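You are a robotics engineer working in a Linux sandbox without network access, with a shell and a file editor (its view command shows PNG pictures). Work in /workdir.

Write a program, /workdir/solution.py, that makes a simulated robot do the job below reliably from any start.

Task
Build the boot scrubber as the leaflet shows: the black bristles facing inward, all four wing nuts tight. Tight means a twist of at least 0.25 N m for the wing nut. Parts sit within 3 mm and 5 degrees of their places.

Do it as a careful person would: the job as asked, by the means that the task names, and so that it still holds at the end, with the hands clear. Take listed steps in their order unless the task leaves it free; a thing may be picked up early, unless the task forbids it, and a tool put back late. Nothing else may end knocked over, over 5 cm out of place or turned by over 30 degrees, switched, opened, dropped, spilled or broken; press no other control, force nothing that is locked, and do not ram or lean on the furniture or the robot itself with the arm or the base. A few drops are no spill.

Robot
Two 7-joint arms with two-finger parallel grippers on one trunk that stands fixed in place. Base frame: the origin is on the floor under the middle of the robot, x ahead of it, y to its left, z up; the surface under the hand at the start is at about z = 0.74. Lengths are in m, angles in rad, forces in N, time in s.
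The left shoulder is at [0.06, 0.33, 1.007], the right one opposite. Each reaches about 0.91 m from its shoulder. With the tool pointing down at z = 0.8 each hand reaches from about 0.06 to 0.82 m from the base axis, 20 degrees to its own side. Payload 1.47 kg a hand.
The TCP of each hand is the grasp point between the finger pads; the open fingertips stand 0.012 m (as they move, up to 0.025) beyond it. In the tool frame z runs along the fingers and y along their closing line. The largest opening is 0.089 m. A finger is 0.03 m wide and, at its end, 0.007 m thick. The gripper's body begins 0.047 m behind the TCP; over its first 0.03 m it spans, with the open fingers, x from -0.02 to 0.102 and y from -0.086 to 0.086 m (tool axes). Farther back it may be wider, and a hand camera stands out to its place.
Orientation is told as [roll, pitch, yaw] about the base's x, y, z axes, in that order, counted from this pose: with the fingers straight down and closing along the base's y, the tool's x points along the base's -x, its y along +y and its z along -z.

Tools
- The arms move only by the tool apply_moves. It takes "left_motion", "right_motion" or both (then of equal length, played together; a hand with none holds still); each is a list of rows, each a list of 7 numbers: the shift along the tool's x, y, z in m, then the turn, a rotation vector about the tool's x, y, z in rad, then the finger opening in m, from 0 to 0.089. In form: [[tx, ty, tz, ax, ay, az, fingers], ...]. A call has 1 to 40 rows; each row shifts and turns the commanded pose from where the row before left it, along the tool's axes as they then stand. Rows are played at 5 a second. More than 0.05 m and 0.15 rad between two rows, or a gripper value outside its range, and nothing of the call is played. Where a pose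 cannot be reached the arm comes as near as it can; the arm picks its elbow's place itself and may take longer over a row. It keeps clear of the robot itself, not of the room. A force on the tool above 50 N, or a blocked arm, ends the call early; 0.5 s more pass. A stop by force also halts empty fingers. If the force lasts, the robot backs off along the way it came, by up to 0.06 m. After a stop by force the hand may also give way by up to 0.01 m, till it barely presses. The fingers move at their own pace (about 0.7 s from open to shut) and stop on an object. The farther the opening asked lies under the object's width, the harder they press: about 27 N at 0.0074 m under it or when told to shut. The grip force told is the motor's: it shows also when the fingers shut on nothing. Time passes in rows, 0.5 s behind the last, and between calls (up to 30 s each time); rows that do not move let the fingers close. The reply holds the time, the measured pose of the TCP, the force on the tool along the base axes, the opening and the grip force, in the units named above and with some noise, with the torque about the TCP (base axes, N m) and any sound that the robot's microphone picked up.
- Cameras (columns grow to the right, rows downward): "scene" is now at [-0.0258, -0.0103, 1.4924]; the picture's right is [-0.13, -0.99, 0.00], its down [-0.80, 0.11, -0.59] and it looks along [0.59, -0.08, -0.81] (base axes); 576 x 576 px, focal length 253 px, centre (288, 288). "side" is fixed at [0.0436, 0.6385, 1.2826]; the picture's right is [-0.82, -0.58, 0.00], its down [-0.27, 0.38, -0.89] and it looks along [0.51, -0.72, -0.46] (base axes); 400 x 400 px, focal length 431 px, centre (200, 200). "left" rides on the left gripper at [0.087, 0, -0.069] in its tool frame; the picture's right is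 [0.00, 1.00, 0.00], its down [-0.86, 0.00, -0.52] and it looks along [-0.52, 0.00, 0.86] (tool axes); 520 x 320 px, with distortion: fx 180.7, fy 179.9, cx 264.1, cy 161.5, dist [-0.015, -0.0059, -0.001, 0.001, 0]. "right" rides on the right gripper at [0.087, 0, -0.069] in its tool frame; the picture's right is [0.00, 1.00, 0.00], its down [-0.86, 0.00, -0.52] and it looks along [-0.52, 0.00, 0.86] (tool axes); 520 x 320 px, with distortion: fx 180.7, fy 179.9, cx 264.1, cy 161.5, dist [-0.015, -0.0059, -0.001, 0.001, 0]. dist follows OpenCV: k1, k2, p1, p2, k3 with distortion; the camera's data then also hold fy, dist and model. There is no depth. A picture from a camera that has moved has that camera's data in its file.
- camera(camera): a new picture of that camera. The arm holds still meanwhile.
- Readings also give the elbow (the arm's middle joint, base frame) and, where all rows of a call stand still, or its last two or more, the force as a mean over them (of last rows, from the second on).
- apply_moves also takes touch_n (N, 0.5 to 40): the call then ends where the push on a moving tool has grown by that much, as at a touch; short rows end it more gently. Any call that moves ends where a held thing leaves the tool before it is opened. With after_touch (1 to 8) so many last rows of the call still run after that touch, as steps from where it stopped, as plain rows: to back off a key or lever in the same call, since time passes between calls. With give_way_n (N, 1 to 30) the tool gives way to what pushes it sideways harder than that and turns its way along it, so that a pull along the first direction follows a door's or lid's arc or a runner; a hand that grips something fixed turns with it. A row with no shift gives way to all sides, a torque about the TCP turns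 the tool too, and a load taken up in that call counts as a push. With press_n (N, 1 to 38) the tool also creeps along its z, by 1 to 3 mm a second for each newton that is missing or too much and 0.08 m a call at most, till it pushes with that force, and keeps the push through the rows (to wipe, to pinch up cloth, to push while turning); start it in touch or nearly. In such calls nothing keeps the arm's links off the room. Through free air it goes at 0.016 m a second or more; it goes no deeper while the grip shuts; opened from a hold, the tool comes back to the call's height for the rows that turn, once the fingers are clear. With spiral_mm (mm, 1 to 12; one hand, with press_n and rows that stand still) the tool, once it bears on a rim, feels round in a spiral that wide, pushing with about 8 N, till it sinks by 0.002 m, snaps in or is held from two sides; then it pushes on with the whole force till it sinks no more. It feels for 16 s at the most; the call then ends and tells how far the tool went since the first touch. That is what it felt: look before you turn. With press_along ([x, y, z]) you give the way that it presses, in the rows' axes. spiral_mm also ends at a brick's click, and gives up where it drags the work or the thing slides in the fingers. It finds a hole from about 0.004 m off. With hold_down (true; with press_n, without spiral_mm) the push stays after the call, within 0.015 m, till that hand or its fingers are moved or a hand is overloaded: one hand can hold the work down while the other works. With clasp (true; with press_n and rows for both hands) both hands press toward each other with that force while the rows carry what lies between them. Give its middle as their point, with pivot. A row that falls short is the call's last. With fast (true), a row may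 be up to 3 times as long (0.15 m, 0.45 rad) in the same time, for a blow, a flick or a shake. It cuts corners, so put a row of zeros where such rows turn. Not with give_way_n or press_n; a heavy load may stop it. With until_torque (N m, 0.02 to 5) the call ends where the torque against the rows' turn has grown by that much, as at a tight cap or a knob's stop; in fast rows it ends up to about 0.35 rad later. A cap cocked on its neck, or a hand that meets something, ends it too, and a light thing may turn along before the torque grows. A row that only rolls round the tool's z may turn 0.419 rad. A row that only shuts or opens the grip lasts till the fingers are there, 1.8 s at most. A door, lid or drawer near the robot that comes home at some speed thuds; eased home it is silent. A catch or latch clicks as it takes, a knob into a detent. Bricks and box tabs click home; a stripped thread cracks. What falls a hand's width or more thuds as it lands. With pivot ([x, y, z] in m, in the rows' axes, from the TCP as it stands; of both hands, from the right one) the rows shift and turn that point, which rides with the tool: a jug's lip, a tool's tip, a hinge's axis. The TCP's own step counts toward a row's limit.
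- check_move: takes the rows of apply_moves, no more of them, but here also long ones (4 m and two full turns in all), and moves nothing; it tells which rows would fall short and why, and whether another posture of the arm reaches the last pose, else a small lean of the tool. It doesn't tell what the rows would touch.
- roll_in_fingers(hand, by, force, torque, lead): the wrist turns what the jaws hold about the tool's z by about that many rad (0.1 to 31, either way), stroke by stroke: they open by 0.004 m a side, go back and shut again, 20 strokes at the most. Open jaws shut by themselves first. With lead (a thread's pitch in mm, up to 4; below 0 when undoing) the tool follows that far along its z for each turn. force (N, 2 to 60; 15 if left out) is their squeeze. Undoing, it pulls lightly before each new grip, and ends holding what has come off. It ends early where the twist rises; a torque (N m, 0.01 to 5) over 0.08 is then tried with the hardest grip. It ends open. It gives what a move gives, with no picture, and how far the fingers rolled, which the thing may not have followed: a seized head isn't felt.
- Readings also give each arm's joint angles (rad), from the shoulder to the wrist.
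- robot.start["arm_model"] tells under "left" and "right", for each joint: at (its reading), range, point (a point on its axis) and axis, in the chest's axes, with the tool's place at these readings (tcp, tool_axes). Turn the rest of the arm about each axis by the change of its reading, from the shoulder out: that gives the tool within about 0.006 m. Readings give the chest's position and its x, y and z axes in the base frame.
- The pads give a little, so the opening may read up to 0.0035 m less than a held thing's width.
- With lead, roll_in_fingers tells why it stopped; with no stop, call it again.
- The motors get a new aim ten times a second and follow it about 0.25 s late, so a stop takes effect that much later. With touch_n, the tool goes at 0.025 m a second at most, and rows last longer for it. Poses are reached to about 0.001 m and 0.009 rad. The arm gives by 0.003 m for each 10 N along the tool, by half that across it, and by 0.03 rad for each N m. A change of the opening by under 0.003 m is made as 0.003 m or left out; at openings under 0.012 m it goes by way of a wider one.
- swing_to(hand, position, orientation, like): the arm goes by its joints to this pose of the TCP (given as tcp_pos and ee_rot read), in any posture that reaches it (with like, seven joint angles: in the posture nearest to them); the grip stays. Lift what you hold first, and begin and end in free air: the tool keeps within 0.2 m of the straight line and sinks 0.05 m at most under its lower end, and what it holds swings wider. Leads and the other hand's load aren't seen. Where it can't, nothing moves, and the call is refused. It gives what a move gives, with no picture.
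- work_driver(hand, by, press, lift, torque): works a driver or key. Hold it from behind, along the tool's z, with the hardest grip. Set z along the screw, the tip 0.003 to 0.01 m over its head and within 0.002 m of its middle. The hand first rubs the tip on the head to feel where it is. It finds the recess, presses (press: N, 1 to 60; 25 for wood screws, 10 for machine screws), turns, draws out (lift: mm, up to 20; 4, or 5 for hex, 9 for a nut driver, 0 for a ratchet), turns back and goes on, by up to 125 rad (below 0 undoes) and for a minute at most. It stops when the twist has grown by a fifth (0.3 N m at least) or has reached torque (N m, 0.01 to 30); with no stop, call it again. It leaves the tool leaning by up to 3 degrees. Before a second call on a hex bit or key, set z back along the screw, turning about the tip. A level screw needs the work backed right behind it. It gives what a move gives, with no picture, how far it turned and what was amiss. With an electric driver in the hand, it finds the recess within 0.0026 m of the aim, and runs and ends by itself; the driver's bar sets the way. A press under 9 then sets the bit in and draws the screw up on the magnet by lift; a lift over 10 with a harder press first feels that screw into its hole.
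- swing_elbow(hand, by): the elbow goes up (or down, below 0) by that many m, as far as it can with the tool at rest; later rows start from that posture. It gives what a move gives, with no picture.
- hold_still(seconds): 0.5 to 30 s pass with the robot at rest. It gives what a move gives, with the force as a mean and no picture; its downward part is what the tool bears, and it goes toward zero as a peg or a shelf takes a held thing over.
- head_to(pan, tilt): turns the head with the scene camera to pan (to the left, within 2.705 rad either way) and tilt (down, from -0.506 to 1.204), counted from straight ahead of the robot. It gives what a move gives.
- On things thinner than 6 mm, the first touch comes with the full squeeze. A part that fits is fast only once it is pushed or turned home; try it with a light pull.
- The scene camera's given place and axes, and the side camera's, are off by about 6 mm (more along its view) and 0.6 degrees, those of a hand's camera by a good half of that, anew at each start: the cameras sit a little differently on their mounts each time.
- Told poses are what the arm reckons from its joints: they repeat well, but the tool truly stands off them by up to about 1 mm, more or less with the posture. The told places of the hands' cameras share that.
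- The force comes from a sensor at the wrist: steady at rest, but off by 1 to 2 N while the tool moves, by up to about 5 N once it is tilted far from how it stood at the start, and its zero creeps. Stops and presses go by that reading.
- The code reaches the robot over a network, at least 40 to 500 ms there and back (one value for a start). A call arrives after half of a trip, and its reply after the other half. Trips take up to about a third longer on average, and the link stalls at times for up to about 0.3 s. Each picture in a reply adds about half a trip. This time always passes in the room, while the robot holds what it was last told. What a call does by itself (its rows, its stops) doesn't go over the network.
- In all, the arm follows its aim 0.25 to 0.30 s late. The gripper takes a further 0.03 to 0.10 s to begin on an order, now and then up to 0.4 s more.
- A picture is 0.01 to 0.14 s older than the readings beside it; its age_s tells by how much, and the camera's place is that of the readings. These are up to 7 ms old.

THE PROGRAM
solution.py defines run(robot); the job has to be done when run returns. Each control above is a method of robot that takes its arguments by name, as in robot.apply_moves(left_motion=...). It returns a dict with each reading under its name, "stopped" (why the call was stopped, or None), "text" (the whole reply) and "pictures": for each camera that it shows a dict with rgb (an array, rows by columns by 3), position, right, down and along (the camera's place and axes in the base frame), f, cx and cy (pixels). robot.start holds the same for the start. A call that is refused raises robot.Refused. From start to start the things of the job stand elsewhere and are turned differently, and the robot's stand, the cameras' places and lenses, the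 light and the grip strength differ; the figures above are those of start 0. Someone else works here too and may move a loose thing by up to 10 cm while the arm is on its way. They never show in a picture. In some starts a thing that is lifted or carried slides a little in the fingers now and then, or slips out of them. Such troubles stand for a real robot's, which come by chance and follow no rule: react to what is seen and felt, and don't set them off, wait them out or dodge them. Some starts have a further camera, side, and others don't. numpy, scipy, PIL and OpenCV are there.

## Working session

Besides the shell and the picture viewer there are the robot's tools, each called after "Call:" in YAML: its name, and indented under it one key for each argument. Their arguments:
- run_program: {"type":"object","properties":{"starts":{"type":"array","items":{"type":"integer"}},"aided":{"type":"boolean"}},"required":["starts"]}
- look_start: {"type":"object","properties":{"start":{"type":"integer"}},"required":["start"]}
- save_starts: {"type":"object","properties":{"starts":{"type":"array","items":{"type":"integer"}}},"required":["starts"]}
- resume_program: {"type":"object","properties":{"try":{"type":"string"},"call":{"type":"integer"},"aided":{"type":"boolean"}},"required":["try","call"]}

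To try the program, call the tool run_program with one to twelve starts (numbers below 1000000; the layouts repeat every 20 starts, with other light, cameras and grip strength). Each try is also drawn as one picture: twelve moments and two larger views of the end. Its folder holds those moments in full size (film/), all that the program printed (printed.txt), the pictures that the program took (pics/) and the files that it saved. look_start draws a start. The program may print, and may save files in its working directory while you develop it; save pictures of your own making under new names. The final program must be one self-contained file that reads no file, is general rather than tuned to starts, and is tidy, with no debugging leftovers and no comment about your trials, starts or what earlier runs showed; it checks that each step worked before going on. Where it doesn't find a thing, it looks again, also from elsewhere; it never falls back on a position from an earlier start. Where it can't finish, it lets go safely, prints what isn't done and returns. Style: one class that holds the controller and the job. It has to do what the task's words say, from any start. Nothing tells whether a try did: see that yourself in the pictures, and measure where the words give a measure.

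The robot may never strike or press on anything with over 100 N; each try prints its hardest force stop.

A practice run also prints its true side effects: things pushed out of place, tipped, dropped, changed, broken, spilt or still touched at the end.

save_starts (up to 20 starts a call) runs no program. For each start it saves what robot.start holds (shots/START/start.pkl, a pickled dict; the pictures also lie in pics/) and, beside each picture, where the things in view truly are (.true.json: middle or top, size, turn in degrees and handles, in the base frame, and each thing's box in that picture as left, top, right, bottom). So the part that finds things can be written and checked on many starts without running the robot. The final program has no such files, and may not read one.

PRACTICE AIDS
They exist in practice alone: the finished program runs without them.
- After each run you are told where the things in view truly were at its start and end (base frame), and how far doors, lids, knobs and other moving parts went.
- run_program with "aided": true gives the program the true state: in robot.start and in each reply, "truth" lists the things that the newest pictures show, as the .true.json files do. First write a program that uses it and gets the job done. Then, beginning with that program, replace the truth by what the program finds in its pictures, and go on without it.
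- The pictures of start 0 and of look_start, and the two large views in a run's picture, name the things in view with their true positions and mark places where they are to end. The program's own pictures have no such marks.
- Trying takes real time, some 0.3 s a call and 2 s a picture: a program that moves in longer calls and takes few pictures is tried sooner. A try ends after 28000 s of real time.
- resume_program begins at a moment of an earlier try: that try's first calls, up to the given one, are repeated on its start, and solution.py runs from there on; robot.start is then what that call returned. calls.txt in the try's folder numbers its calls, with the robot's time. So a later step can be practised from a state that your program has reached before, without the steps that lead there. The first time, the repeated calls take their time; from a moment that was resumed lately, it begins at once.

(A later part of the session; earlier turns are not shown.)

```bash
cd /workdir/dev; cat src/30_search.py src/40_plan.py
```

```text
# ---------------------------------------------------------------- finding things

INSIDE, HALO = 150, 60              # points by which a pose is judged, on the thing and beside it


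def colours(view):
    """Log brightness, red over blue and green over blue of every pixel."""
    logs = np.log(cv2.GaussianBlur(view.rgb, (0, 0), 0.7) + 6)
    return logs.mean(2), logs[..., 0] - logs[..., 2], logs[..., 1] - logs[..., 2]


def against_bench(view, expected):
    """Brightness, redness and yellowness of every pixel, measured against the bench round it."""
    light, red, green = colours(view)
    warm = (red > 0.22) & (light > 3.0)
    if (warm & (expected == BENCH)).sum() > 500:
        warm &= expected == BENCH
    usual, abstain = [], np.indices(warm[4::8, 4::8].shape).sum(0) % 3 * 9 - 9     # evens out in a median
    for values, fallback in ((light, 4.6), (red, 0.56), (green - 0.6 * red, 0.0)):
        middle = np.median(values[warm]) if warm.any() else fallback
        coarse = np.where(warm[4::8, 4::8], values[4::8, 4::8], middle + abstain)
        coarse = ndimage.gaussian_filter(ndimage.median_filter(coarse, 13), 1.5)
        usual.append(cv2.resize(coarse.astype(np.float32), warm.shape[::-1]))
    return light - usual[0], red / np.maximum(usual[1], 0.25), green - 0.6 * red - usual[2]


def tint_odds(view, expected):
    """The log likelihood of each look at every pixel."""
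    light, redness, yellow = against_bench(view, expected)
    tints = list(TINTS)
    if (expected == PLATE).sum() > 300:
        light1, red1, yellow1 = (np.median(c[expected == PLATE]) for c in (light, redness, yellow))
        tints.append((PLATE, 1.0, light1, 0.35, red1, 0.0, 0.14, yellow1, 0.025))
    odds = np.full((UNSEEN + 1, *light.shape), 0.5, np.float32)
    for look, share, light1, spread1, red1, slope, spread2, yellow1, spread3 in tints:
        off = ((light - light1) / spread1) ** 2 + ((redness - red1 - slope * (light - light1)) / spread2) ** 2
        off = 1 / (1 + (off + ((yellow - yellow1) / spread3) ** 2) / 5) ** 2
        odds[look] += share / (spread1 * spread2 * spread3) * off * off
    grain = cv2.GaussianBlur(abs(light - cv2.GaussianBlur(light, (0, 0), 1.5)), (0, 0), 2.5)
    odds[FIBRE] *= np.clip(grain / 0.05, 0.3, 2) ** 2
    odds[ROOM] = odds[[BLACK, METAL, PLATE, PAPER]].max(0)
    return np.log(odds)


def evidence(view, model, bench, things):
    """For each look of the model: how much better it explains a pixel than what is known already."""
    expected = expected_looks(view, bench, things)
    if view.tints is None:
        view.tints = tint_odds(view, expected)
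    known = np.take_along_axis(view.tints, expected[None].astype(int), 0)[0]
    known = np.where(expected == METAL, np.maximum(known, view.tints[MIRROR]), known)
    border = cv2.morphologyEx(expected, cv2.MORPH_GRADIENT, np.ones((5, 5), np.uint8)) > 0
    ceiling = np.where(border | (expected == ROOM) | (expected == PAPER), 0.8, 3)
    gains = np.zeros((PAPER + 1, *expected.shape), np.float32)
    for look in {*model.skin.looks, *[MIRROR] * (METAL in model.skin.looks)}:
        gains[look] = np.clip(view.tints[look] - known, -3, ceiling) * (expected != UNSEEN)
    gains[:, [0, -1]] = gains[:, :, [0, -1]] = 0
    return Record(view=view, gains=gains)


def sights(model, directions=300):
    """For viewing directions all round: an even choice of the skin points seen, and a halo of points just beside them."""
    if model.sights is None:
        steps = np.arange(directions)
        height, angle = 1 - (2 * steps + 1) / directions, steps * np.pi * (3 - 5 ** 0.5)
        rays = np.c_[np.sqrt(1 - height ** 2)[:, None] * np.c_[np.cos(angle), np.sin(angle)], height]
        hide = model.skin
        beside = hide.points + hide.normals * (0.003 + model.size[0] / 25)
        chosen, areas = [], []
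        for ray in rays:
            seen = hide.areas * np.maximum(hide.normals @ ray, 0)
            seen[seen > 0] *= ~hidden(hide.points[seen > 0], ray * 10, model.solids)
            clear = ~hidden(beside - ray, ray * 1000, model.solids) * (1.01 - abs(hide.normals @ ray))
            chosen.append(np.r_[spread_over(seen, INSIDE), spread_over(clear, HALO) + len(beside)])
            areas.append(seen.sum() / INSIDE)
        chosen = np.array(chosen)
        model.sights = Record(rays=rays.astype(np.float32), chosen=chosen % len(beside), areas=np.array(areas),
                              points=np.vstack([hide.points, beside]).astype(np.float32)[chosen])
    return model.sights


def spread_over(weights, count):
    total = np.cumsum(weights)
    return np.searchsorted(total, (np.arange(count) + 0.5) / count * total[-1])


def match(clues, model, places, distances):
    """How well each pose explains the pictures: the summed gain, and the area it was summed over."""
    table, total, covered = sights(model), 0, 0
    axes, origins = places[:, :3, :3].astype(np.float32), places[:, :3, 3].astype(np.float32)
    for clue, usual in zip(clues, distances):
        camera = clue.view.place.astype(np.float32)
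        eye = np.einsum("nij,ni->nj", axes, camera[:3, 3] - origins) - model.middle.astype(np.float32)
        sight = unit(eye)
        direction = (sight @ table.rays.T).argmax(1)
        chosen = table.chosen[direction]
        points = table.points[direction] @ (axes.transpose(0, 2, 1) @ camera[:3, :3])
        points += ((origins - camera[:3, 3]) @ camera[:3, :3])[:, None]
        looks = model.skin.looks[chosen]
        if METAL in model.skin.looks:
            rise = (2 * (sight @ model.skin.normals.T) * (axes[:, 2] @ model.skin.normals.T)
                    - (sight * axes[:, 2]).sum(1)[:, None])
            mirrors = (np.take_along_axis(rise, chosen, 1) < -0.05) & (np.arange(INSIDE + HALO) < INSIDE)
            looks = np.where((looks == METAL) & mirrors, MIRROR, looks)
        depth = np.maximum(points[..., 2], 0.005)
        pixel = [(points[..., k] / depth * float(clue.view.focal[k]) + float(clue.view.centre[k] + 0.5))
                 .clip(0, clue.gains.shape[2 - k] - 1).astype(np.int32) for k in (0, 1)]
        gains = clue.gains[looks, pixel[1], pixel[0]]
        area = table.areas[direction] * (usual / np.linalg.norm(eye, axis=1)) ** 2
        total += (gains[:, :INSIDE].sum(1) - gains[:, INSIDE:].clip(0).sum(1) * INSIDE / HALO) * area
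        covered += (gains[:, :INSIDE] != 0).sum(1) * area
    return total, covered


def guess_places(clues, model, attitudes, floors, near, radius, rng):
    """Poses in those attitudes, on those floors, each with a point of its skin on a pixel that favours it."""
    count = len(attitudes)
    axes = Rotation.from_rotvec(np.outer(rng.uniform(0, 2 * np.pi, count), UP)).as_matrix() @ attitudes
    heights = floors - (axes[:, 2] @ model.corners.T).min(1)
    spots = []
    for clue in clues:
        best = cv2.blur(clue.gains.max(0), (2, 2))
        pixels = np.argwhere(best > 1.2)[:, ::-1]
        inside = np.linalg.norm(ground(clue.view, pixels, near[2])[:, :2] - near[:2], axis=1) < radius
        if inside.sum() > 3:
            spots.append((clue.view, pixels[inside]))
    if not spots:
        return np.zeros((0, 4, 4))
    candidates = rng.integers(len(model.skin.points), size=(count, 4))
    facing = np.einsum("nj,nkj->nk", axes[:, 2], model.skin.normals[candidates]).argmax(1)
    anchors = np.einsum("nij,nj->ni", axes, model.skin.points[candidates[np.arange(count), facing]])
    places = np.tile(np.eye(4), (count, 1, 1))
    places[:, :3, :3] = axes
    for k, (view, pixels) in enumerate(spots):
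        part = slice(k, None, len(spots))
        chosen = pixels[rng.integers(len(pixels), size=len(heights[part]))]
        places[part, :3, 3] = ground(view, chosen, heights[part] + anchors[part, 2]) - anchors[part]
    return places


def climb(clues, model, places, freedom, rng, lines=40):
    """Improves the best of the poses by ever smaller random steps; freedom holds the six step sizes."""
    middle = np.median(places[:, :3, 3], axis=0)
    distances = [np.linalg.norm(clue.view.place[:3, 3] - middle) for clue in clues]
    marks = np.concatenate([match(clues, model, places[k:k + 2000], distances)[0] for k in range(0, len(places), 2000)])
    brood = 8 * np.count_nonzero(freedom)
    for scale in 0.72 ** np.arange(10):
        places = places[np.argsort(-marks)[:max(3, round(lines * scale))]]
        steps = rng.normal(size=(len(places), brood, 6)) * freedom * scale
        steps *= rng.random(steps.shape) < 0.6
        steps[:, 0] = 0
        steps, young = steps.reshape(-1, 6), np.repeat(places, brood, 0)
        centres = young[:, :3, :3] @ model.middle + young[:, :3, 3] + steps[:, :3]
        young[:, :3, :3] = spin(np.outer(steps[:, 5], UP)) @ young[:, :3, :3] @ spin(steps[:, 3:] * (1, 1, 0))
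        young[:, :3, 3] = centres - young[:, :3, :3] @ model.middle
        sunk = TABLE - 0.002 - (young[:, 2, :3] @ model.corners.T).min(1) - young[:, 2, 3]
        young[:, 2, 3] += np.maximum(sunk, 0)
        marks, areas = match(clues, model, young, distances)
        best = marks.reshape(-1, brood).argmax(1) + brood * np.arange(len(places))
        places, marks, areas = young[best], marks[best], areas[best]
    best = marks.argmax()
    return Record(place=places[best], mark=marks[best] / len(clues) * 1e6, quality=marks[best] / (areas[best] + 1e-9))


def locate(views, kind, near, radius, bench, others, rng, floors, loose=False):
    """The best pose for a thing of that kind round a point: upright on one of the floors or, if loose, in any way."""
    model, count = SHAPES[kind], 8000 if loose else 3000
    clues = [evidence(view, model, bench, others) for view in views]
    attitudes, floors = np.tile(np.eye(3), (count, 1, 1)), rng.choice(floors, count)
    step, turn = model.size[0] / 12, 0.2 if model.size[0] > 0.1 else 0.5
    freedom = np.array([step, step, step / 2, 0.35, 0.6 * turn, turn]) * (1, 1, loose, loose, loose, 1)
    if loose:
        astray = rng.normal(size=(count, 3)) * (rng.random((count, 1)) < 0.4) * (0.6, 0.3, 0)
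        attitudes = spin(astray) @ rng.choice(model.attitudes, count)
    places = guess_places(clues, model, attitudes, floors, near, radius, rng)
    middles = places[:, :3, :3] @ model.middle + places[:, :3, 3]
    places = places[(inside_bench(bench, middles) > 0) & (at_hand(middles) | (kind == "leaflet"))]
    return climb(clues, model, places, freedom, rng) if len(places) else None


def inside_bench(bench, points):
    """How far within the bench's outline the points lie."""
    return (bench.offsets[2:] - points @ bench.normals[2:].T).min(-1)


def find_bench(view):
    """The bench top as a solid: the rectangle round the wood-coloured part of its plane."""
    x, y = np.meshgrid(np.arange(0, 1.4, 0.005), np.arange(-1.2, 1.2, 0.005), indexing="ij")
    light, red, _ = colours(view)
    warm = sample(((red > 0.22) & (light > 3.4)).astype(np.float32), project(view, np.dstack([x, y, x * 0 + TABLE])))
    warm = cv2.morphologyEx((warm > 0.5).astype(np.uint8), cv2.MORPH_CLOSE, np.ones((5, 5), np.uint8))
    groups, count = ndimage.label(cv2.morphologyEx(warm, cv2.MORPH_OPEN, np.ones((21, 21), np.uint8)))
    sizes = np.bincount(groups.ravel(), minlength=2)
    top = np.isin(groups, 1 + np.flatnonzero(sizes[1:] > 0.3 * sizes[1:].max()))
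    if not count:
        return None
    outline = cv2.boxPoints(cv2.minAreaRect(np.c_[x[top], y[top]].astype(np.float32) * 1000))
    outline = outline - unit(outline - outline.mean(0)) * 20.0
    return prism(outline.astype(float), TABLE * 1000 - 1, TABLE * 1000, BENCH)


# ---------------------------------------------------------------- planning

BOTH_WAYS = (0, np.pi)
FLIP = pose(axes=HAND_DOWN)
MEETING = (0.46, 0, 0.96)           # where one hand passes a part to the other
PARKED = (-0.62, -0.86, 0.0, 2.49, 0.0, 1.52, -2.2)     # the joints of an arm that is out of the way, its elbow high
SHORT = "out of reach"              # how a reply tells that the arm fell short
TOPS = {"frame": 0.012, "peg board": 0.008, "rest": 0.004}      # where other things can stand on these
THREAD = 0.008                      # how far a nut runs down its stud, from the first turn to the side brush
SPANNER, CLEAR = 0.022, 0.052       # openings at which the fingers push a nut's wings round, and pass them by
TIGHT = 0.45                        # the twist that a nut is pulled to, in N m
# Per kind, in the order of the leaflet. seats: the poses in the frame's axes by which each place can be taken.
# entry: how far above its seat a part first meets the frame; home: from where on it is guided and may be let go.
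# anchor: the point to hold it by; offsets: other places along it. tips: how far the fingertips stay above its foot.
# spare, slack: the extra opening to take it and to let it go. axes: those of its own that the fingers can close
# along, the one for mounting first. landings: tilts in degrees from which it falls upright, or a step nearer to that.
PARTS = {
    "sole brush": Record(
        seats=[[flat(0, y, 0.012, yaw) for yaw in BOTH_WAYS] for y in (-0.031, 0.031)], entry=0.020, home=0.011,
        anchor=(0, 0, 0.014), offsets=(0, 0.02, -0.02, 0.04, -0.04), tips=(0.021, 0.003), spare=0.024, slack=0.008,
        axes=(1, 2), landings=(0, 25, 45, 90, 125)),
    "mud bar": Record(
        seats=[[flat(-0.110, 0, 0.012, yaw + np.pi / 2) for yaw in BOTH_WAYS]], entry=0.050, home=0.024,
        anchor=(0, 0, 0.0225), offsets=(0, 0.018, -0.018, 0.036, -0.036), tips=(0.017, 0.026), spare=0.026,
        slack=0.008, axes=(1, 2), landings=(0,)),
    "side brush": Record(
        seats=[[flat(0, -0.105, 0.052)], [flat(0, 0.105, 0.052, np.pi)]], entry=0.056, home=0.028,
        anchor=(0, 0.01, 0.02), offsets=(0, 0.02, -0.02, 0.068, -0.068), tips=(0.006, 0.016, 0.028), spare=0.026,
        slack=0.014, axes=(1, 2), landings=(0, 15, 30)),
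    "wing nut": Record(
        seats=[[flat(x, y, 0.092 + THREAD, yaw) for yaw in np.arange(12) * np.pi / 6]
               for x in (-0.065, 0.065) for y in (-0.105, 0.105)], entry=0.008, home=0.004,
        anchor=(0, 0, 0.015), offsets=(0,), tips=(0.004, 0.007, 0.010), spare=0.014, slack=0.013,
        axes=(0, 1), landings=(0, 15, 30, 90, 140)),
}


def middle_of(thing):
    return carry(thing.place, SHAPES[thing.kind].middle)


def right_way_up(kind, place):
    """The mud bar and the side brush are the same upside down."""
    if kind in ("mud bar", "side brush") and place[2, 2] < 0:
        return place @ pose((0, 0, SHAPES[kind].size[2]), np.diag([-1.0, 1.0, -1.0]))
    return place


def laid_flat(kind, place):
    """The pose nearest to this one in which the thing lies on the bench with one of its axes plumb."""
    model, axis = SHAPES[kind], np.abs(place[2, :3]).argmax()
    axes = spin(swing(place[:3, axis] * np.sign(place[2, axis]), UP)) @ place[:3, :3]
    level = pose(carry(place, model.middle) - axes @ model.middle, axes)
    return shifted(level, UP * (TABLE - carry(level, model.corners)[:, 2].min()))


def shoulder(hand):
    return np.array([0.06, 0.33 * SIDE[hand], 1.007])


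def at_hand(points):
    """Whether one of the arms can get at these points of the bench."""
    return np.min([np.linalg.norm((points - shoulder(hand))[..., :2], axis=-1) for hand in SIDE], axis=0) < 0.77


def arm_terms(hand, tool):
    """The wrist's place as seen from the shoulder, the tool's lean and yaw, and the twist of the last joint."""
    wrist = carry(tool, -0.247 * UP) - shoulder(hand)
    heading, lean = np.arctan2(wrist[1], wrist[0]), swing(-UP, tool[:3, 2])
    ahead = spin(-lean) @ -tool[:3, 0]
    twist = (SIDE[hand] * (np.arctan2(ahead[1], ahead[0]) - heading) + 0.15) % (2 * np.pi) - 0.15
    return Record(radius=np.hypot(*wrist[:2]), limit=np.sqrt(max(0.642 ** 2 - wrist[2] ** 2, 0)) + 0.076,
                  outward=unit(wrist * (1, 1, 0)), lean=lean, twist=twist, yaw=heading + SIDE[hand] * twist)


def upright_tool(hand, point, twist):
    """The tool pointing down at a point, with that twist of the last joint."""
    yaw = np.arctan2(*(point - shoulder(hand))[1::-1]) + SIDE[hand] * twist
    return pose(point, spin(UP * yaw) @ HAND_DOWN)


def strain(hand, tool):
    """How awkward a pose is for the arm; infinite where it is out of reach or would straighten the wrist."""
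    arm = arm_terms(hand, tool)
    if not (0.24 < arm.radius < arm.limit and 0.1 < arm.twist < 5.9 and arm.outward[0] > 0.2
            and tool[:3, 2] @ arm.outward < 0.3 + 2 * max(arm.radius - 0.5, 0)):
        return np.inf
    return (40 * max(arm.radius - arm.limit + 0.025, 0) + 3 * max(abs(arm.twist - 3) - 2.5, 0)
            + 2 * np.linalg.norm(arm.lean) + 3 * max(-SIDE[hand] * tool[1, 3], 0))


def within_reach(hand, tool):
    arm = arm_terms(hand, tool)
    return shifted(tool, arm.outward * (np.clip(arm.radius, 0.25, arm.limit + 0.003) - arm.radius))


def route(hand, start, goal, step=0.045, turn=0.14):
    """Poses from start to goal that set off and arrive gently and keep the last joint within its range."""
    one, two = arm_terms(hand, start), arm_terms(hand, goal)
    angle = abs(two.yaw - one.yaw) + np.linalg.norm(two.lean - one.lean)
    count = int(np.pi / 2 * max(gap(start, goal)[0] / step, angle / turn)) + 1
    return [pose(start[:3, 3] * (1 - s) + goal[:3, 3] * s,
                 spin(one.lean * (1 - s) + two.lean * s) @ spin(UP * (one.yaw * (1 - s) + two.yaw * s)) @ HAND_DOWN)
            for s in (1 - np.cos(np.pi * np.arange(1, count + 1) / count)) / 2]


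def rows_through(start, poses, width, longest=(0.048, 0.145)):
    """Rows that lead the tool through the poses; a step that is too long for one row is split."""
    rows = []
    for a, b in zip([start, *poses], poses):
        count = int(np.divide(gap(a, b), longest).max()) + 1
        step = inverse(a) @ b
        turn = Rotation.from_matrix(step[:3, :3]).as_rotvec() / count
        rows += [[*(step[:3, 3] / count @ spin(turn * k)).tolist(), *turn.tolist(), float(np.clip(width, 0, 0.089))]
                 for k in range(count)]
    return rows


def cloud_of(things):
    return np.vstack([carry(thing.place, SHAPES[thing.kind].cloud) for thing in things]).astype(np.float32)


def fence(bench):
    """Points on two upright planes a little beyond the bench's ends, where walls may stand."""
    x, z = np.mgrid[0:0.9:0.04, TABLE:1.3:0.04].reshape(2, -1)
    return np.vstack([np.c_[x, (offset + 0.13 - normal[0] * x) / normal[1], z]
                      for normal, offset in zip(bench.normals, bench.offsets) if abs(normal[1]) > 0.7]).astype(np.float32)


def room_for(solids, place, cloud, floor=True):
    """How far the solids, put at that place, keep from the cloud's points and the bench; 0.03 at most."""
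    local = carry(inverse(place).astype(np.float32), cloud)
    room = 0.03
    for solid in solids:
        low, high = solid.corners.min(0) - room, solid.corners.max(0) + room
        near = local[(local[:, 2] > low[2]) & (local[:, 2] < high[2])]
        near = near[np.all((near > low) & (near < high), 1)]
        room = min(room, -depth_in(solid, near).max(initial=-1))
        if floor:
            room = min(room, carry(place, solid.corners)[:, 2].min() - TABLE)
    return room


def crowding(tool, width, cloud):
    """The cost of having the hand at a pose: none with room to spare, infinite where it would run into something."""
    solids = hand_solids(round(width * 1000))
    fingers, body = room_for(solids[:4], tool, cloud, False), room_for(solids[4:], tool, cloud)
    if fingers < -0.002 or body < 0.001:
        return np.inf
    return 400 * max(0.005 - fingers, 0) + 150 * max(0.015 - body, 0)


def roomiest(options, width, cloud):
    """The cheapest option once the crowding at its last pose is counted in, or None."""
    best = Record(cost=np.inf)
    for option in sorted(options, key=lambda option: option.cost)[:80]:
        if option.cost >= best.cost:
            break
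        option.cost += crowding(option.poses[-1], width, cloud) / 2
        best = min(best, option, key=lambda option: option.cost)
    return best if best.cost < np.inf else None


def approaches(thing):
    """Ways to bring the hand to a thing: its pose at the point of the pinch, the thing's axis it closes along, a cost."""
    part, place = PARTS[thing.kind], thing.place
    leans, slides = (0, 0.2, -0.2, 0.4, -0.4), (0,)
    if tilt(place) > 0.5 and 0 in part.axes:
        leans, slides = (*leans, 0.6, -0.6), (0, 0.007, -0.007)
    for axis, flip, lean, offset, slide in itertools.product(part.axes, (1, -1), leans, part.offsets, slides):
        own = place[:3, axis] * flip
        for closing in [own] * int(abs(own[2]) < 0.72) + [unit(own * (1, 1, 0))] * int(0.08 < abs(own[2]) < 0.45):
            approach = spin(closing * lean) @ unit(closing * closing[2] - UP)
            base = pose(carry(place, np.add(part.anchor, (offset, 0, 0))),
                        np.c_[np.cross(closing, approach), closing, approach])
            yield base @ pose((slide, 0, 0)), axis, 45 * abs(offset) + 60 * abs(slide) + abs(lean) + 0.3 * (closing is not own)


def grasps(thing):
    """The ways to take a thing: the tool's pose, the thing's pose in the shut hand, its width there, and a cost."""
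    part, place = PARTS[thing.kind], thing.place
    cloud = carry(place, np.vstack([SHAPES[thing.kind].cloud, SHAPES[thing.kind].seams.points]))
    for base, axis, cost in approaches(thing):
        local = carry(inverse(base), cloud)
        window = local[abs(local[:, 0]) < 0.015]
        corner = 0.013 * abs(base[2, 0]) + (np.ptp(window[:, 1]) / 2 + 0.01) * abs(base[2, 1])
        room = base[2, 3] - carry(base, window)[:, 2].min() - corner
        for rank, tips in enumerate(part.tips):
            tips = np.clip(room - 0.008, 0.001, tips) if tilt(place) > 0.3 and not rank else tips
            depth = (room - tips) / -base[2, 2]
            pinched = window[window[:, 2] < depth - 0.002, 1]
            width = np.ptp(pinched) if len(pinched) > 3 else 0
            if not 0.003 < width < 0.075 or axis == 0 and depth < 0.003:
                continue
            shut = nudged(base, np.array([0, (pinched.min() + pinched.max()) / 2, depth - fingertip(width), 0, 0, 0]))
            tip = pose((0, 0, fingertip(width)))
            for askew, spare in itertools.product((0, 0.18, -0.18), (part.spare, part.spare / 2)):
                yield Record(tool=shut @ tip @ pose(axes=spin((askew, 0, 0))) @ pose((0, 0, -0.006 * bool(askew)))
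                             @ inverse(tip), hold=inverse(shut) @ place, width=width, axis=axis, low=tips < 0.002,
                             opening=min(width + spare, 0.089), bite=depth - window[:, 2].min(),
                             cost=cost + 0.7 * rank + 8 * abs(askew) + 0.6 * (spare < part.spare))
```

```bash
cd /workdir/dev; sed -n 1,410p src/50_job.py
```

```text
# ---------------------------------------------------------------- the controller and the job

class Scrubber:
    def __init__(self, robot):
        self.robot = robot
        self.readings = dict(robot.start)
        self.rng = np.random.default_rng(0)
        self.corrections = {name: np.zeros(6) for name in ("scene", "left", "right")}
        self.bench = self.frame = None
        self.things = []                # everything believed to be on the bench; seat is set once a part is mounted
        self.frame_sure = False
        self.parked = set()
        self.misses = []                # tool poses at which a grasp came to nothing
        self.ruled_out = []             # points at which something looked like a part but could not be taken
        self.last_seen = shoulder("right")      # where a loose part was last seen; a search begins there

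    # ------------------------------------------------------------ moving

    def call(self, control, **arguments):
        reply = getattr(self.robot, control)(**arguments)
        self.readings.update(reply)
        return reply

    def tool(self, hand):
        axes = Rotation.from_euler("xyz", self.readings[hand + "_ee_rot"]).as_matrix() @ HAND_DOWN
        return pose(self.readings[hand + "_tcp_pos"], axes)

    def width(self, hand):
        return self.readings[hand + "_width"]

    def play(self, hand, rows, **options):
        """Plays the rows; gives the reason if they were cut short."""
        self.parked.discard(hand)
        for first in range(0, len(rows), 40):
            reply = self.call("apply_moves", **{hand + "_motion": rows[first:first + 40]}, **options)
            if reply["stopped"] or SHORT in reply["text"]:
                return reply["stopped"] or SHORT
        return None

    def follow(self, hand, poses, opening, **options):
        return self.play(hand, rows_through(self.tool(hand), [*poses, poses[-1]], opening), **options)

    def glide(self, hand, goal, opening, step=0.02, **options):
        return self.follow(hand, route(hand, self.tool(hand), goal, step, 0.1), opening, **options)

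    def settle(self, hand, goal, opening):
        """Works off what is left between the tool and the goal."""
        for _ in range(2):
            distance, angle = gap(self.tool(hand), goal)
            if distance < 0.001 and angle < 0.011 or self.glide(hand, goal, opening):
                return

    def fingers(self, hand, opening):
        self.play(hand, [[0, 0, 0, 0, 0, 0, float(np.clip(opening, 0, 0.089))]])

    def can_follow(self, hand, goals):
        """Whether the arm can pass through these poses."""
        self.take_turn(hand)
        poses = [self.tool(hand)]
        for goal in goals:
            *way, last = route(hand, poses[-1], goal, 0.35, 1.2)
            poses += [*(within_reach(hand, point) for point in way), last]
        rows = rows_through(poses[0], poses[1:], self.width(hand), np.inf)
        try:
            return "short" not in self.robot.check_move(**{hand + "_motion": rows})["text"]
        except self.robot.Refused:
            return False

    def cloud(self, without=None):
        """Points of all that a hand has to keep clear of."""
        return np.vstack([cloud_of([thing for thing in self.things if thing is not without]), fence(self.bench)])

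    def travel(self, hand, goal, opening, held=None):
        """Goes up, across and down to the goal, high enough to clear everything with the hand and what it holds.
        Tells whether it got there."""
        start, cloud = self.tool(hand), self.cloud(held) if self.things else np.zeros((0, 3))
        solids = hand_solids(round(1000 * (self.width(hand) if held else max(opening, self.width(hand)))))

        def room(tool):
            loads = [shifted(tool @ held.hold, -UP * sag) for sag in (0, 0.02)] if held else []
            return min(room_for(solids, tool, cloud[::2]), 1, *(room_for(SHAPES[held.kind].hull, q, cloud) for q in loads))

        for height in np.arange(min(start[2, 3], goal[2, 3]), 1.16, 0.012):
            over = [within_reach(hand, shifted(end, UP * max(height - end[2, 3], 0))) for end in (start, goal)]
            if all(room(within_reach(hand, tool)) > 0.016 for tool in [over[0], *route(hand, *over, 0.04, 0.4)]):
                break
        poses = [start]
        for corner in (*over, goal):
            if max(gap(poses[-1], corner)) > 0.0005:
                *way, last = route(hand, poses[-1], corner, 0.035 if held else 0.045, 0.13)
                poses += [*(within_reach(hand, tool) for tool in way), last]
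        poses = poses[1:] or [goal]
        while poses and self.follow(hand, poses, opening) == SHORT:
            poses = poses[np.argmin([np.dot(gap(self.tool(hand), tool), (1, 0.2)) for tool in poses]) + 1:]
        if not held:
            self.raise_elbow(hand)
        return np.all(np.less(gap(self.tool(hand), goal), (0.02, 0.2)))

    def raise_elbow(self, hand):
        """Left to itself the elbow sinks outward, toward walls and the ends of the joints' ranges."""
        elbow = self.readings[hand + "_elbow"] - shoulder(hand)
        if abs(np.cross(arm_terms(hand, self.tool(hand)).outward, elbow)[2]) > 0.11:
            self.call("swing_elbow", hand=hand, by=0.3)

    def park(self, hand):
        """Draws the hand back and up, then swings the arm aside."""
        if hand in self.parked:
            return
        arm, aside = arm_terms(hand, self.tool(hand)), upright_tool(hand, (0.24, 0.48 * SIDE[hand], 1.05), 0.9)
        ahead = spin(UP * np.clip(np.arcsin(arm.outward[1]), -0.45, 0.45))[:, 0]
        self.travel(hand, upright_tool(hand, shoulder(hand) + 0.38 * ahead, np.clip(arm.twist, 0.6, 5.4)), 0.06)
        try:
            self.call("swing_to", hand=hand, position=aside[:3, 3].tolist(), like=list(PARKED),
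                      orientation=Rotation.from_matrix(aside[:3, :3] @ HAND_DOWN).as_euler("xyz").tolist())
        except self.robot.Refused:
            self.travel(hand, aside, 0.06)
        self.parked.add(hand)

    def take_turn(self, hand):
        self.park(OTHER[hand])

    # ------------------------------------------------------------ seeing

    def look(self, camera):
        view = make_view(camera, self.robot.camera(camera=camera)["pictures"][camera], self.corrections[camera])
        if camera in SIDE:
            mask_hand(view, self.tool(camera), self.width(camera))
        return view

    def look_at_bench(self, tilt_down=0.95):
        for hand in sorted(SIDE, key=lambda hand: -SIDE[hand] * self.tool(hand)[1, 3]):
            self.park(hand)
        self.call("head_to", pan=0.0, tilt=tilt_down)
        return self.look("scene")

    def look_from(self, hand, point, twist=None):
        """A picture with the hand as near above the point as reach and room allow."""
        now, cloud = arm_terms(hand, self.tool(hand)).twist, self.cloud()
        twists = sorted(np.arange(0.4, 5.7, 0.4), key=lambda t: abs(t - (now if twist is None else twist)))
        for rise, twist in itertools.product(np.arange(0, 0.25, 0.03), twists[:5]):
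            tool = within_reach(hand, upright_tool(hand, point + UP * rise, twist))
            if room_for(hand_solids(70), tool, cloud) > 0.02:
                break
        self.take_turn(hand)
        self.travel(hand, tool, 0.07)
        return self.look(hand)

    def look_round(self, hand, point, height, count=2):
        """Pictures of a point from several sides."""
        now = arm_terms(hand, self.tool(hand)).twist
        far = within_reach(hand, upright_tool(hand, point + UP * height, now))
        first = 0.6 if np.linalg.norm(far[:2, 3] - point[:2]) > 0.03 else np.clip(now, 0.6, 5.4)
        views = []
        for k in range(count):
            twist = first + (1.4 if first < 3 else -1.4) * k
            aside = upright_tool(hand, point, twist)[:3, 1] * 0.03 * (-1) ** k
            views.append(self.look_from(hand, point + aside + UP * height, twist))
        return views

    def floors_near(self, point, others, loose):
        """Heights at which something near that point could rest."""
        tops = [thing.place[2, 3] + TOPS[thing.kind] for thing in others if thing.kind in TOPS
                and np.linalg.norm(cloud_of([thing])[:, :2] - point[:2], axis=1).min() < 0.05]
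        if loose and others:
            cloud = cloud_of(others)
            near = cloud[(np.linalg.norm(cloud[:, :2] - point[:2], axis=1) < 0.09) & (cloud[:, 2] < TABLE + 0.11), 2]
            tops += [*self.rng.choice(near, 6)] if len(near) else []
        return np.array([TABLE] * max(len(tops), 1) + tops)

    def add_thing(self, kind, place):
        self.things.append(Record(kind=kind, place=right_way_up(kind, place), seat=None, hand=None, hold=None))
        return self.things[-1]

    def loose(self, kind):
        return [thing for thing in self.things if thing.kind == kind and thing.seat is None]

    def forget(self, things):
        self.things = [thing for thing in self.things if not any(thing is other for other in things)]

    def spot(self, views, kinds, loose=False):
        """Notes where things of these kinds seem to be, the most convincing first."""
        kinds = list(kinds)
        while kinds:
            finds = {kind: locate(views, kind, np.array([0.55, 0, TABLE + 0.02]), 0.9, self.bench, self.things,
                                  self.rng, [TABLE + 0.004 * (kind == "mud bar")], loose) for kind in dict.fromkeys(kinds)}
            finds = {kind: find for kind, find in finds.items() if find and find.quality > 0.5}
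            if not finds:
                return
            kind = max(finds, key=lambda kind: finds[kind].quality)
            self.add_thing(kind, finds[kind].place)
            kinds.remove(kind)

    def measure_frame(self, hand, known):
        """Measures the frame from several sides, and with it how the hand's camera sits on its mount."""
        middle = middle_of(self.frame) * (1, 1, 0)
        stops = [(0.5, -0.09, 0.06, 0.93), (1.8, -0.02, -0.09, 0.98), (3.1, 0.0, 0.0, 0.91), (4.4, -0.08, -0.03, 0.91),
                 (5.6, -0.03, 0.09, 0.99)]
        views = [self.look_from(hand, middle + (x, y * SIDE[hand], z), twist) for twist, x, y, z in stops]
        guesses, spread = [self.frame.place], [0.002, 0.002, 0.0004, 0.001, 0.001, 0.005]
        if not known:
            others = [thing for thing in self.things if thing is not self.frame and thing.seat is None]
            find = locate(views, "frame", middle + UP * TABLE, 0.25, self.bench, others, self.rng, [TABLE])
            if not find:
                return False
            guesses, spread = [find.place, find.place @ flat(-0.0252, 0, 0, np.pi)], [0.01, 0.01, *spread[2:5], 0.05]
        fits = [fit_edges(views, SHAPES["frame"], guess, spread, (12, 8, 5, 3, 2, 1.5), self.loose_brushes(),
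                          (self.corrections[hand], [0.004, 0.004, 0.006, 0.008, 0.008, 0.008])) for guess in guesses]
        place, support, correction = max(fits, key=lambda fit: fit[1])
        if support < 0.6:
            return False
        self.move_frame(place)
        self.corrections[hand], self.frame_sure = correction, True
        return True

    def loose_brushes(self):
        return [thing for thing in self.things if "brush" in thing.kind]

    def move_frame(self, place):
        for thing in self.things:
            if thing.seat is not None:
                thing.place = place @ inverse(self.frame.place) @ thing.place
        self.frame.place = place

    def survey(self):
        """Finds the bench and all that is on it, and sets the three cameras right by the frame."""
        for tilt_down in (0.95, 0.85, 1.05):
            view = self.look_at_bench(tilt_down)
            self.bench, self.things = find_bench(view), []
            if not self.bench:
                continue
            self.spot([view], ["leaflet"])
            self.spot([view], ["frame"])
            self.frame = next(iter(self.loose("frame")), None)
            if self.frame and self.measure_frame("left", False) and self.measure_frame("right", True):
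                break
        else:
            raise RuntimeError("the frame was not found")
        view = self.look_at_bench(tilt_down)
        self.corrections["scene"] = fit_edges([view], SHAPES["frame"], self.frame.place, np.zeros(6), (12, 8, 5, 3, 1.5),
                                              mount=(np.zeros(6), [0.006, 0.006, 0.012, 0.012, 0.012, 0.012]))[2]
        self.bench, self.things = find_bench(view) or self.bench, [self.frame]
        for kinds in (["leaflet"], ["sole brush", "side brush"] * 2, ["peg board"], ["rest"]):
            self.spot([view], kinds)
        for rest in self.loose("rest"):
            self.add_thing("mud bar", shifted(rest.place, UP * 0.004))
        self.spot([view], ["wing nut"] * 4)

    def recognise(self, views, thing, radius, guesses):
        """The pose in which the close views show the thing, within that radius of its believed place, if they do."""
        kind, model, near = thing.kind, SHAPES[thing.kind], middle_of(thing)
        others = [other for other in self.things if other is not thing]
        screens = [other for other in others if other.kind not in ("leaflet", "wing nut")]
        taken = self.ruled_out + [middle_of(other) for other in others if other.kind == kind and other.seat is not None]
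        step = model.size[0] / 40 + 0.002

        def fitted(guess):
            plumb = np.abs(guess[2, :3]) > 0.9998
            loose = not plumb.any()
            spread = np.r_[np.where(plumb, 0.002, step + 0.001 * loose), np.where(plumb, 0.1, 0.15 * loose)]
            place, support, _ = fit_edges(views, model, guess, spread, (7, 4, 2.5, 1.5), screens, in_sight=0.45)
            middle = carry(place, model.middle)
            away = np.linalg.norm(middle - near)
            support *= all(np.linalg.norm(middle - point) > 0.015 for point in taken)
            return Record(kind=kind, place=place, support=support, merit=support - 0.07 * loose - 1.5 * away)

        fits, tried = [fit for fit in map(fitted, guesses) if fit.support > 0.6], []
        for _ in range(3):
            finds = [locate(views, kind, near, radius, self.bench, others + tried, self.rng,
                            self.floors_near(near, others, loose), loose) for loose in (False, True)]
            fresh = [fitted(find.place) for find in finds if find and find.quality > 0.4]
            best = max(fits + fresh, key=lambda fit: fit.merit, default=None)
            if best and best.support > 0.5:
                rivals = [best.place @ pose((x, 0, 0)) for x in (-1.5 * step, 1.5 * step)]
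                rivals += [level for level in [laid_flat(kind, best.place)] if gap(level, best.place)[0] < 0.008]
                best = max([best, *map(fitted, rivals)], key=lambda fit: fit.merit + 0.02 * (fit is best))
                return right_way_up(kind, best.place)
            if not fresh:
                break
            tried.append(max(fresh, key=lambda fit: fit.merit))
        return None

    def nearer_hand(self, point):
        return min(SIDE, key=lambda hand: np.linalg.norm(point - shoulder(hand)))

    def inspect(self, thing, hand=None):
        """Looks closely where the thing should be, and round it. Tells whether it is there, and notes how it lies."""
        hand = hand or self.nearer_hand(middle_of(thing))
        if self.look_for(thing, hand, 0.05):
            return True
        return self.look_for(thing, hand, 0.16) and self.look_for(thing, self.nearer_hand(middle_of(thing)), 0.04)

    def look_for(self, thing, hand, radius):
        point, length = middle_of(thing), SHAPES[thing.kind].size[0]
        views = self.look_round(hand, point, 0.02 + 0.6 * radius + 0.35 * length)
        guesses = [thing.place]
        for other in self.loose("peg board") + self.loose("rest"):
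            if np.linalg.norm(middle_of(other) - point) < 0.17:
                self.track(other, views, 0.02)
        if np.linalg.norm(point - middle_of(self.frame)) < 0.17:
            self.frame_sure = self.track_frame(views)
            seats = [self.frame.place @ local for seat in self.free_seats(thing.kind) for local in PARTS[thing.kind].seats[seat]]
            guesses += [seat for seat in seats if gap(seat, thing.place)[0] < 0.04 and gap(seat, thing.place)[1] < 1.6]
        place = self.recognise(views, thing, radius + length / 3, guesses)
        if place is not None:
            thing.place = place
            self.forget([other for other in self.loose(thing.kind) if other is not thing
                         and np.linalg.norm(middle_of(other) - middle_of(thing)) < 0.02])
        return place is not None

    def searches(self, kind):
        """Ever more thorough looks for a loose part: from the head, then from close by all over the bench."""
        for shift in (0, 0.07):
            self.spot([self.look_at_bench()], [kind] * 2, loose=bool(shift))
            yield
            points = [np.array([x + shift, y + shift, TABLE]) for x in (0.29, 0.47, 0.65) for y in np.arange(-0.7, 0.7, 0.2)]
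            points = [point for point in points if inside_bench(self.bench, point) > -0.03]
            first = self.nearer_hand(self.last_seen)
            for point in sorted(points, key=lambda q: np.linalg.norm(q - self.last_seen) + (self.nearer_hand(q) != first)):
                thing = self.add_thing(kind, pose(point))
                if not self.look_for(thing, self.nearer_hand(point), 0.16):
                    self.forget([thing])
                yield
            self.ruled_out = []

    def find(self, kind, latest):
        """A loose part of that kind, seen from close by: the one that was handled last, if it is still about."""
        if latest:
            if self.inspect(latest, latest.hand):
                return latest
            self.forget([latest])
            self.spot([self.look_at_bench()], [kind], loose=True)
        for _ in itertools.chain([None], self.searches(kind)):
            while self.loose(kind):
                plans = [(self.plan_mounting(thing, False), thing) for thing in self.loose(kind)]
                plan, thing = min(plans, key=lambda pair: pair[0].cost if pair[0] else np.inf)
                if self.inspect(thing, plan and plan.hand):
                    return thing
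                self.forget([thing])
        raise RuntimeError(f"no loose {kind} was found")

    def track(self, thing, views, limit=0.008):
        """Follows small shifts of a lying thing in new pictures. Tells whether it is still there."""
        level = np.abs(thing.place[2, :3])
        spread = np.r_[0.003 * (1 - level) + 0.0003, 0.05 * level + 0.003]
        screens = [other for other in self.things if other is not thing and other.kind not in ("leaflet", "wing nut")]
        place, support, _ = fit_edges(views, SHAPES[thing.kind], thing.place, spread, (900 * limit, 7, 3, 1.5), screens)
        if support < 0.5 or gap(place, thing.place)[0] > limit:
            return False
        thing.place = place
        return True

    def measure_hold(self, hand, thing, view):
        """Measures how the thing sits in the fingers, where it may have slid or swung. Tells whether it is seen there."""
        if abs(self.width(hand) - thing.width) > 0.004:
            return False
        tool, model = self.tool(hand), SHAPES[thing.kind]
        held, closing = tool @ thing.hold, np.abs(thing.hold[1, :3])
        if thing.kind == "mud bar" and closing[1] > 0.9:        # seen edge-on, it shows only where it is across the fingers
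            thing.place = fit_edges([view], model, held, [0, 0.0005, 0, 0, 0, 0.003])[0]
            thing.hold = inverse(tool) @ thing.place
            return True
        pinch = tool @ pose((0, 0, fingertip(thing.width) - 0.008))

        def merit(fit):
            return fit[1] - 3 * gap(fit[0], held)[0]

        steady = np.r_[0.0002 + 0.003 * np.abs(held[2, :3]), np.full(3, 0.002)]
        fits = [fit_edges([view], model, shifted(held, -UP * sag), steady, (8, 4, 2.5, 1.5))[:2]
                for sag in (0, 0.006, 0.012, 0.019, -0.005)]
        if max(fits, key=merit)[1] < 0.75:
            free = np.r_[0.003 - 0.0027 * closing, 0.004 + 0.04 * closing]
            for shift, sag, swung in itertools.product((0, 0.008, -0.008, 0.02, -0.02), (0, 0.009, 0.02),
                                                       (0, 0.1, -0.1, 0.25, -0.25)):
                guess = pinch @ pose((shift, 0, sag), spin((0, swung, 0))) @ inverse(pinch) @ held
                place, support, _ = fit_edges([view], model, guess, free, (10, 5, 2.5, 1.5))
                fits.append((place, support - 0.15))
        place, support = max(fits, key=merit)
        if support < 0.45:
            return False
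        thing.place, thing.hold = place, inverse(tool) @ place
        return True

    def track_frame(self, views):
        """Follows small shifts of the frame in new pictures. Tells whether it is still there."""
        screens, best = [thing for thing in self.things if thing.kind in PARTS], (None, 0)
        for x, y, yaw in sorted(itertools.product((0, 0.008, -0.008), (0, 0.008, -0.008), (0, 0.05, -0.05)), key=np.count_nonzero):
            fit = fit_edges(views, SHAPES["frame"], self.frame.place @ flat(x, y, 0, yaw), [0.002, 0.002, 0, 0, 0, 0.006],
                            (6, 3, 1.5), screens)
            best = max(best, fit, key=lambda fit: fit[1])
            if best[1] > 0.68:
                break
        if best[1] > 0.5:
            self.move_frame(best[0])
        return best[1] > 0.5

    # ------------------------------------------------------------ choosing grasps

    def free_seats(self, kind):
        taken = [thing.seat for thing in self.things if thing.kind == kind]
        return [seat for seat in range(len(PARTS[kind].seats)) if seat not in taken]

    def cheapest(self, thing, follow_up, check=True):
        """The cheapest grasp together with what follow_up makes of it: a record with a cost and poses, or None."""
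        cloud, sequels, best = self.cloud(thing), {}, Record(cost=np.inf)
        cloud = cloud[np.linalg.norm(cloud - middle_of(thing), axis=1) < 0.35]
        options = [(grasp.cost + strain(hand, grasp.tool), hand, grasp) for grasp in grasps(thing) for hand in SIDE]
        for cost, hand, grasp in sorted(options, key=lambda option: option[0]):
            key = hand, grasp.hold.tobytes()
            if cost >= best.cost or sequels.get(key, True) is None:
                continue
```

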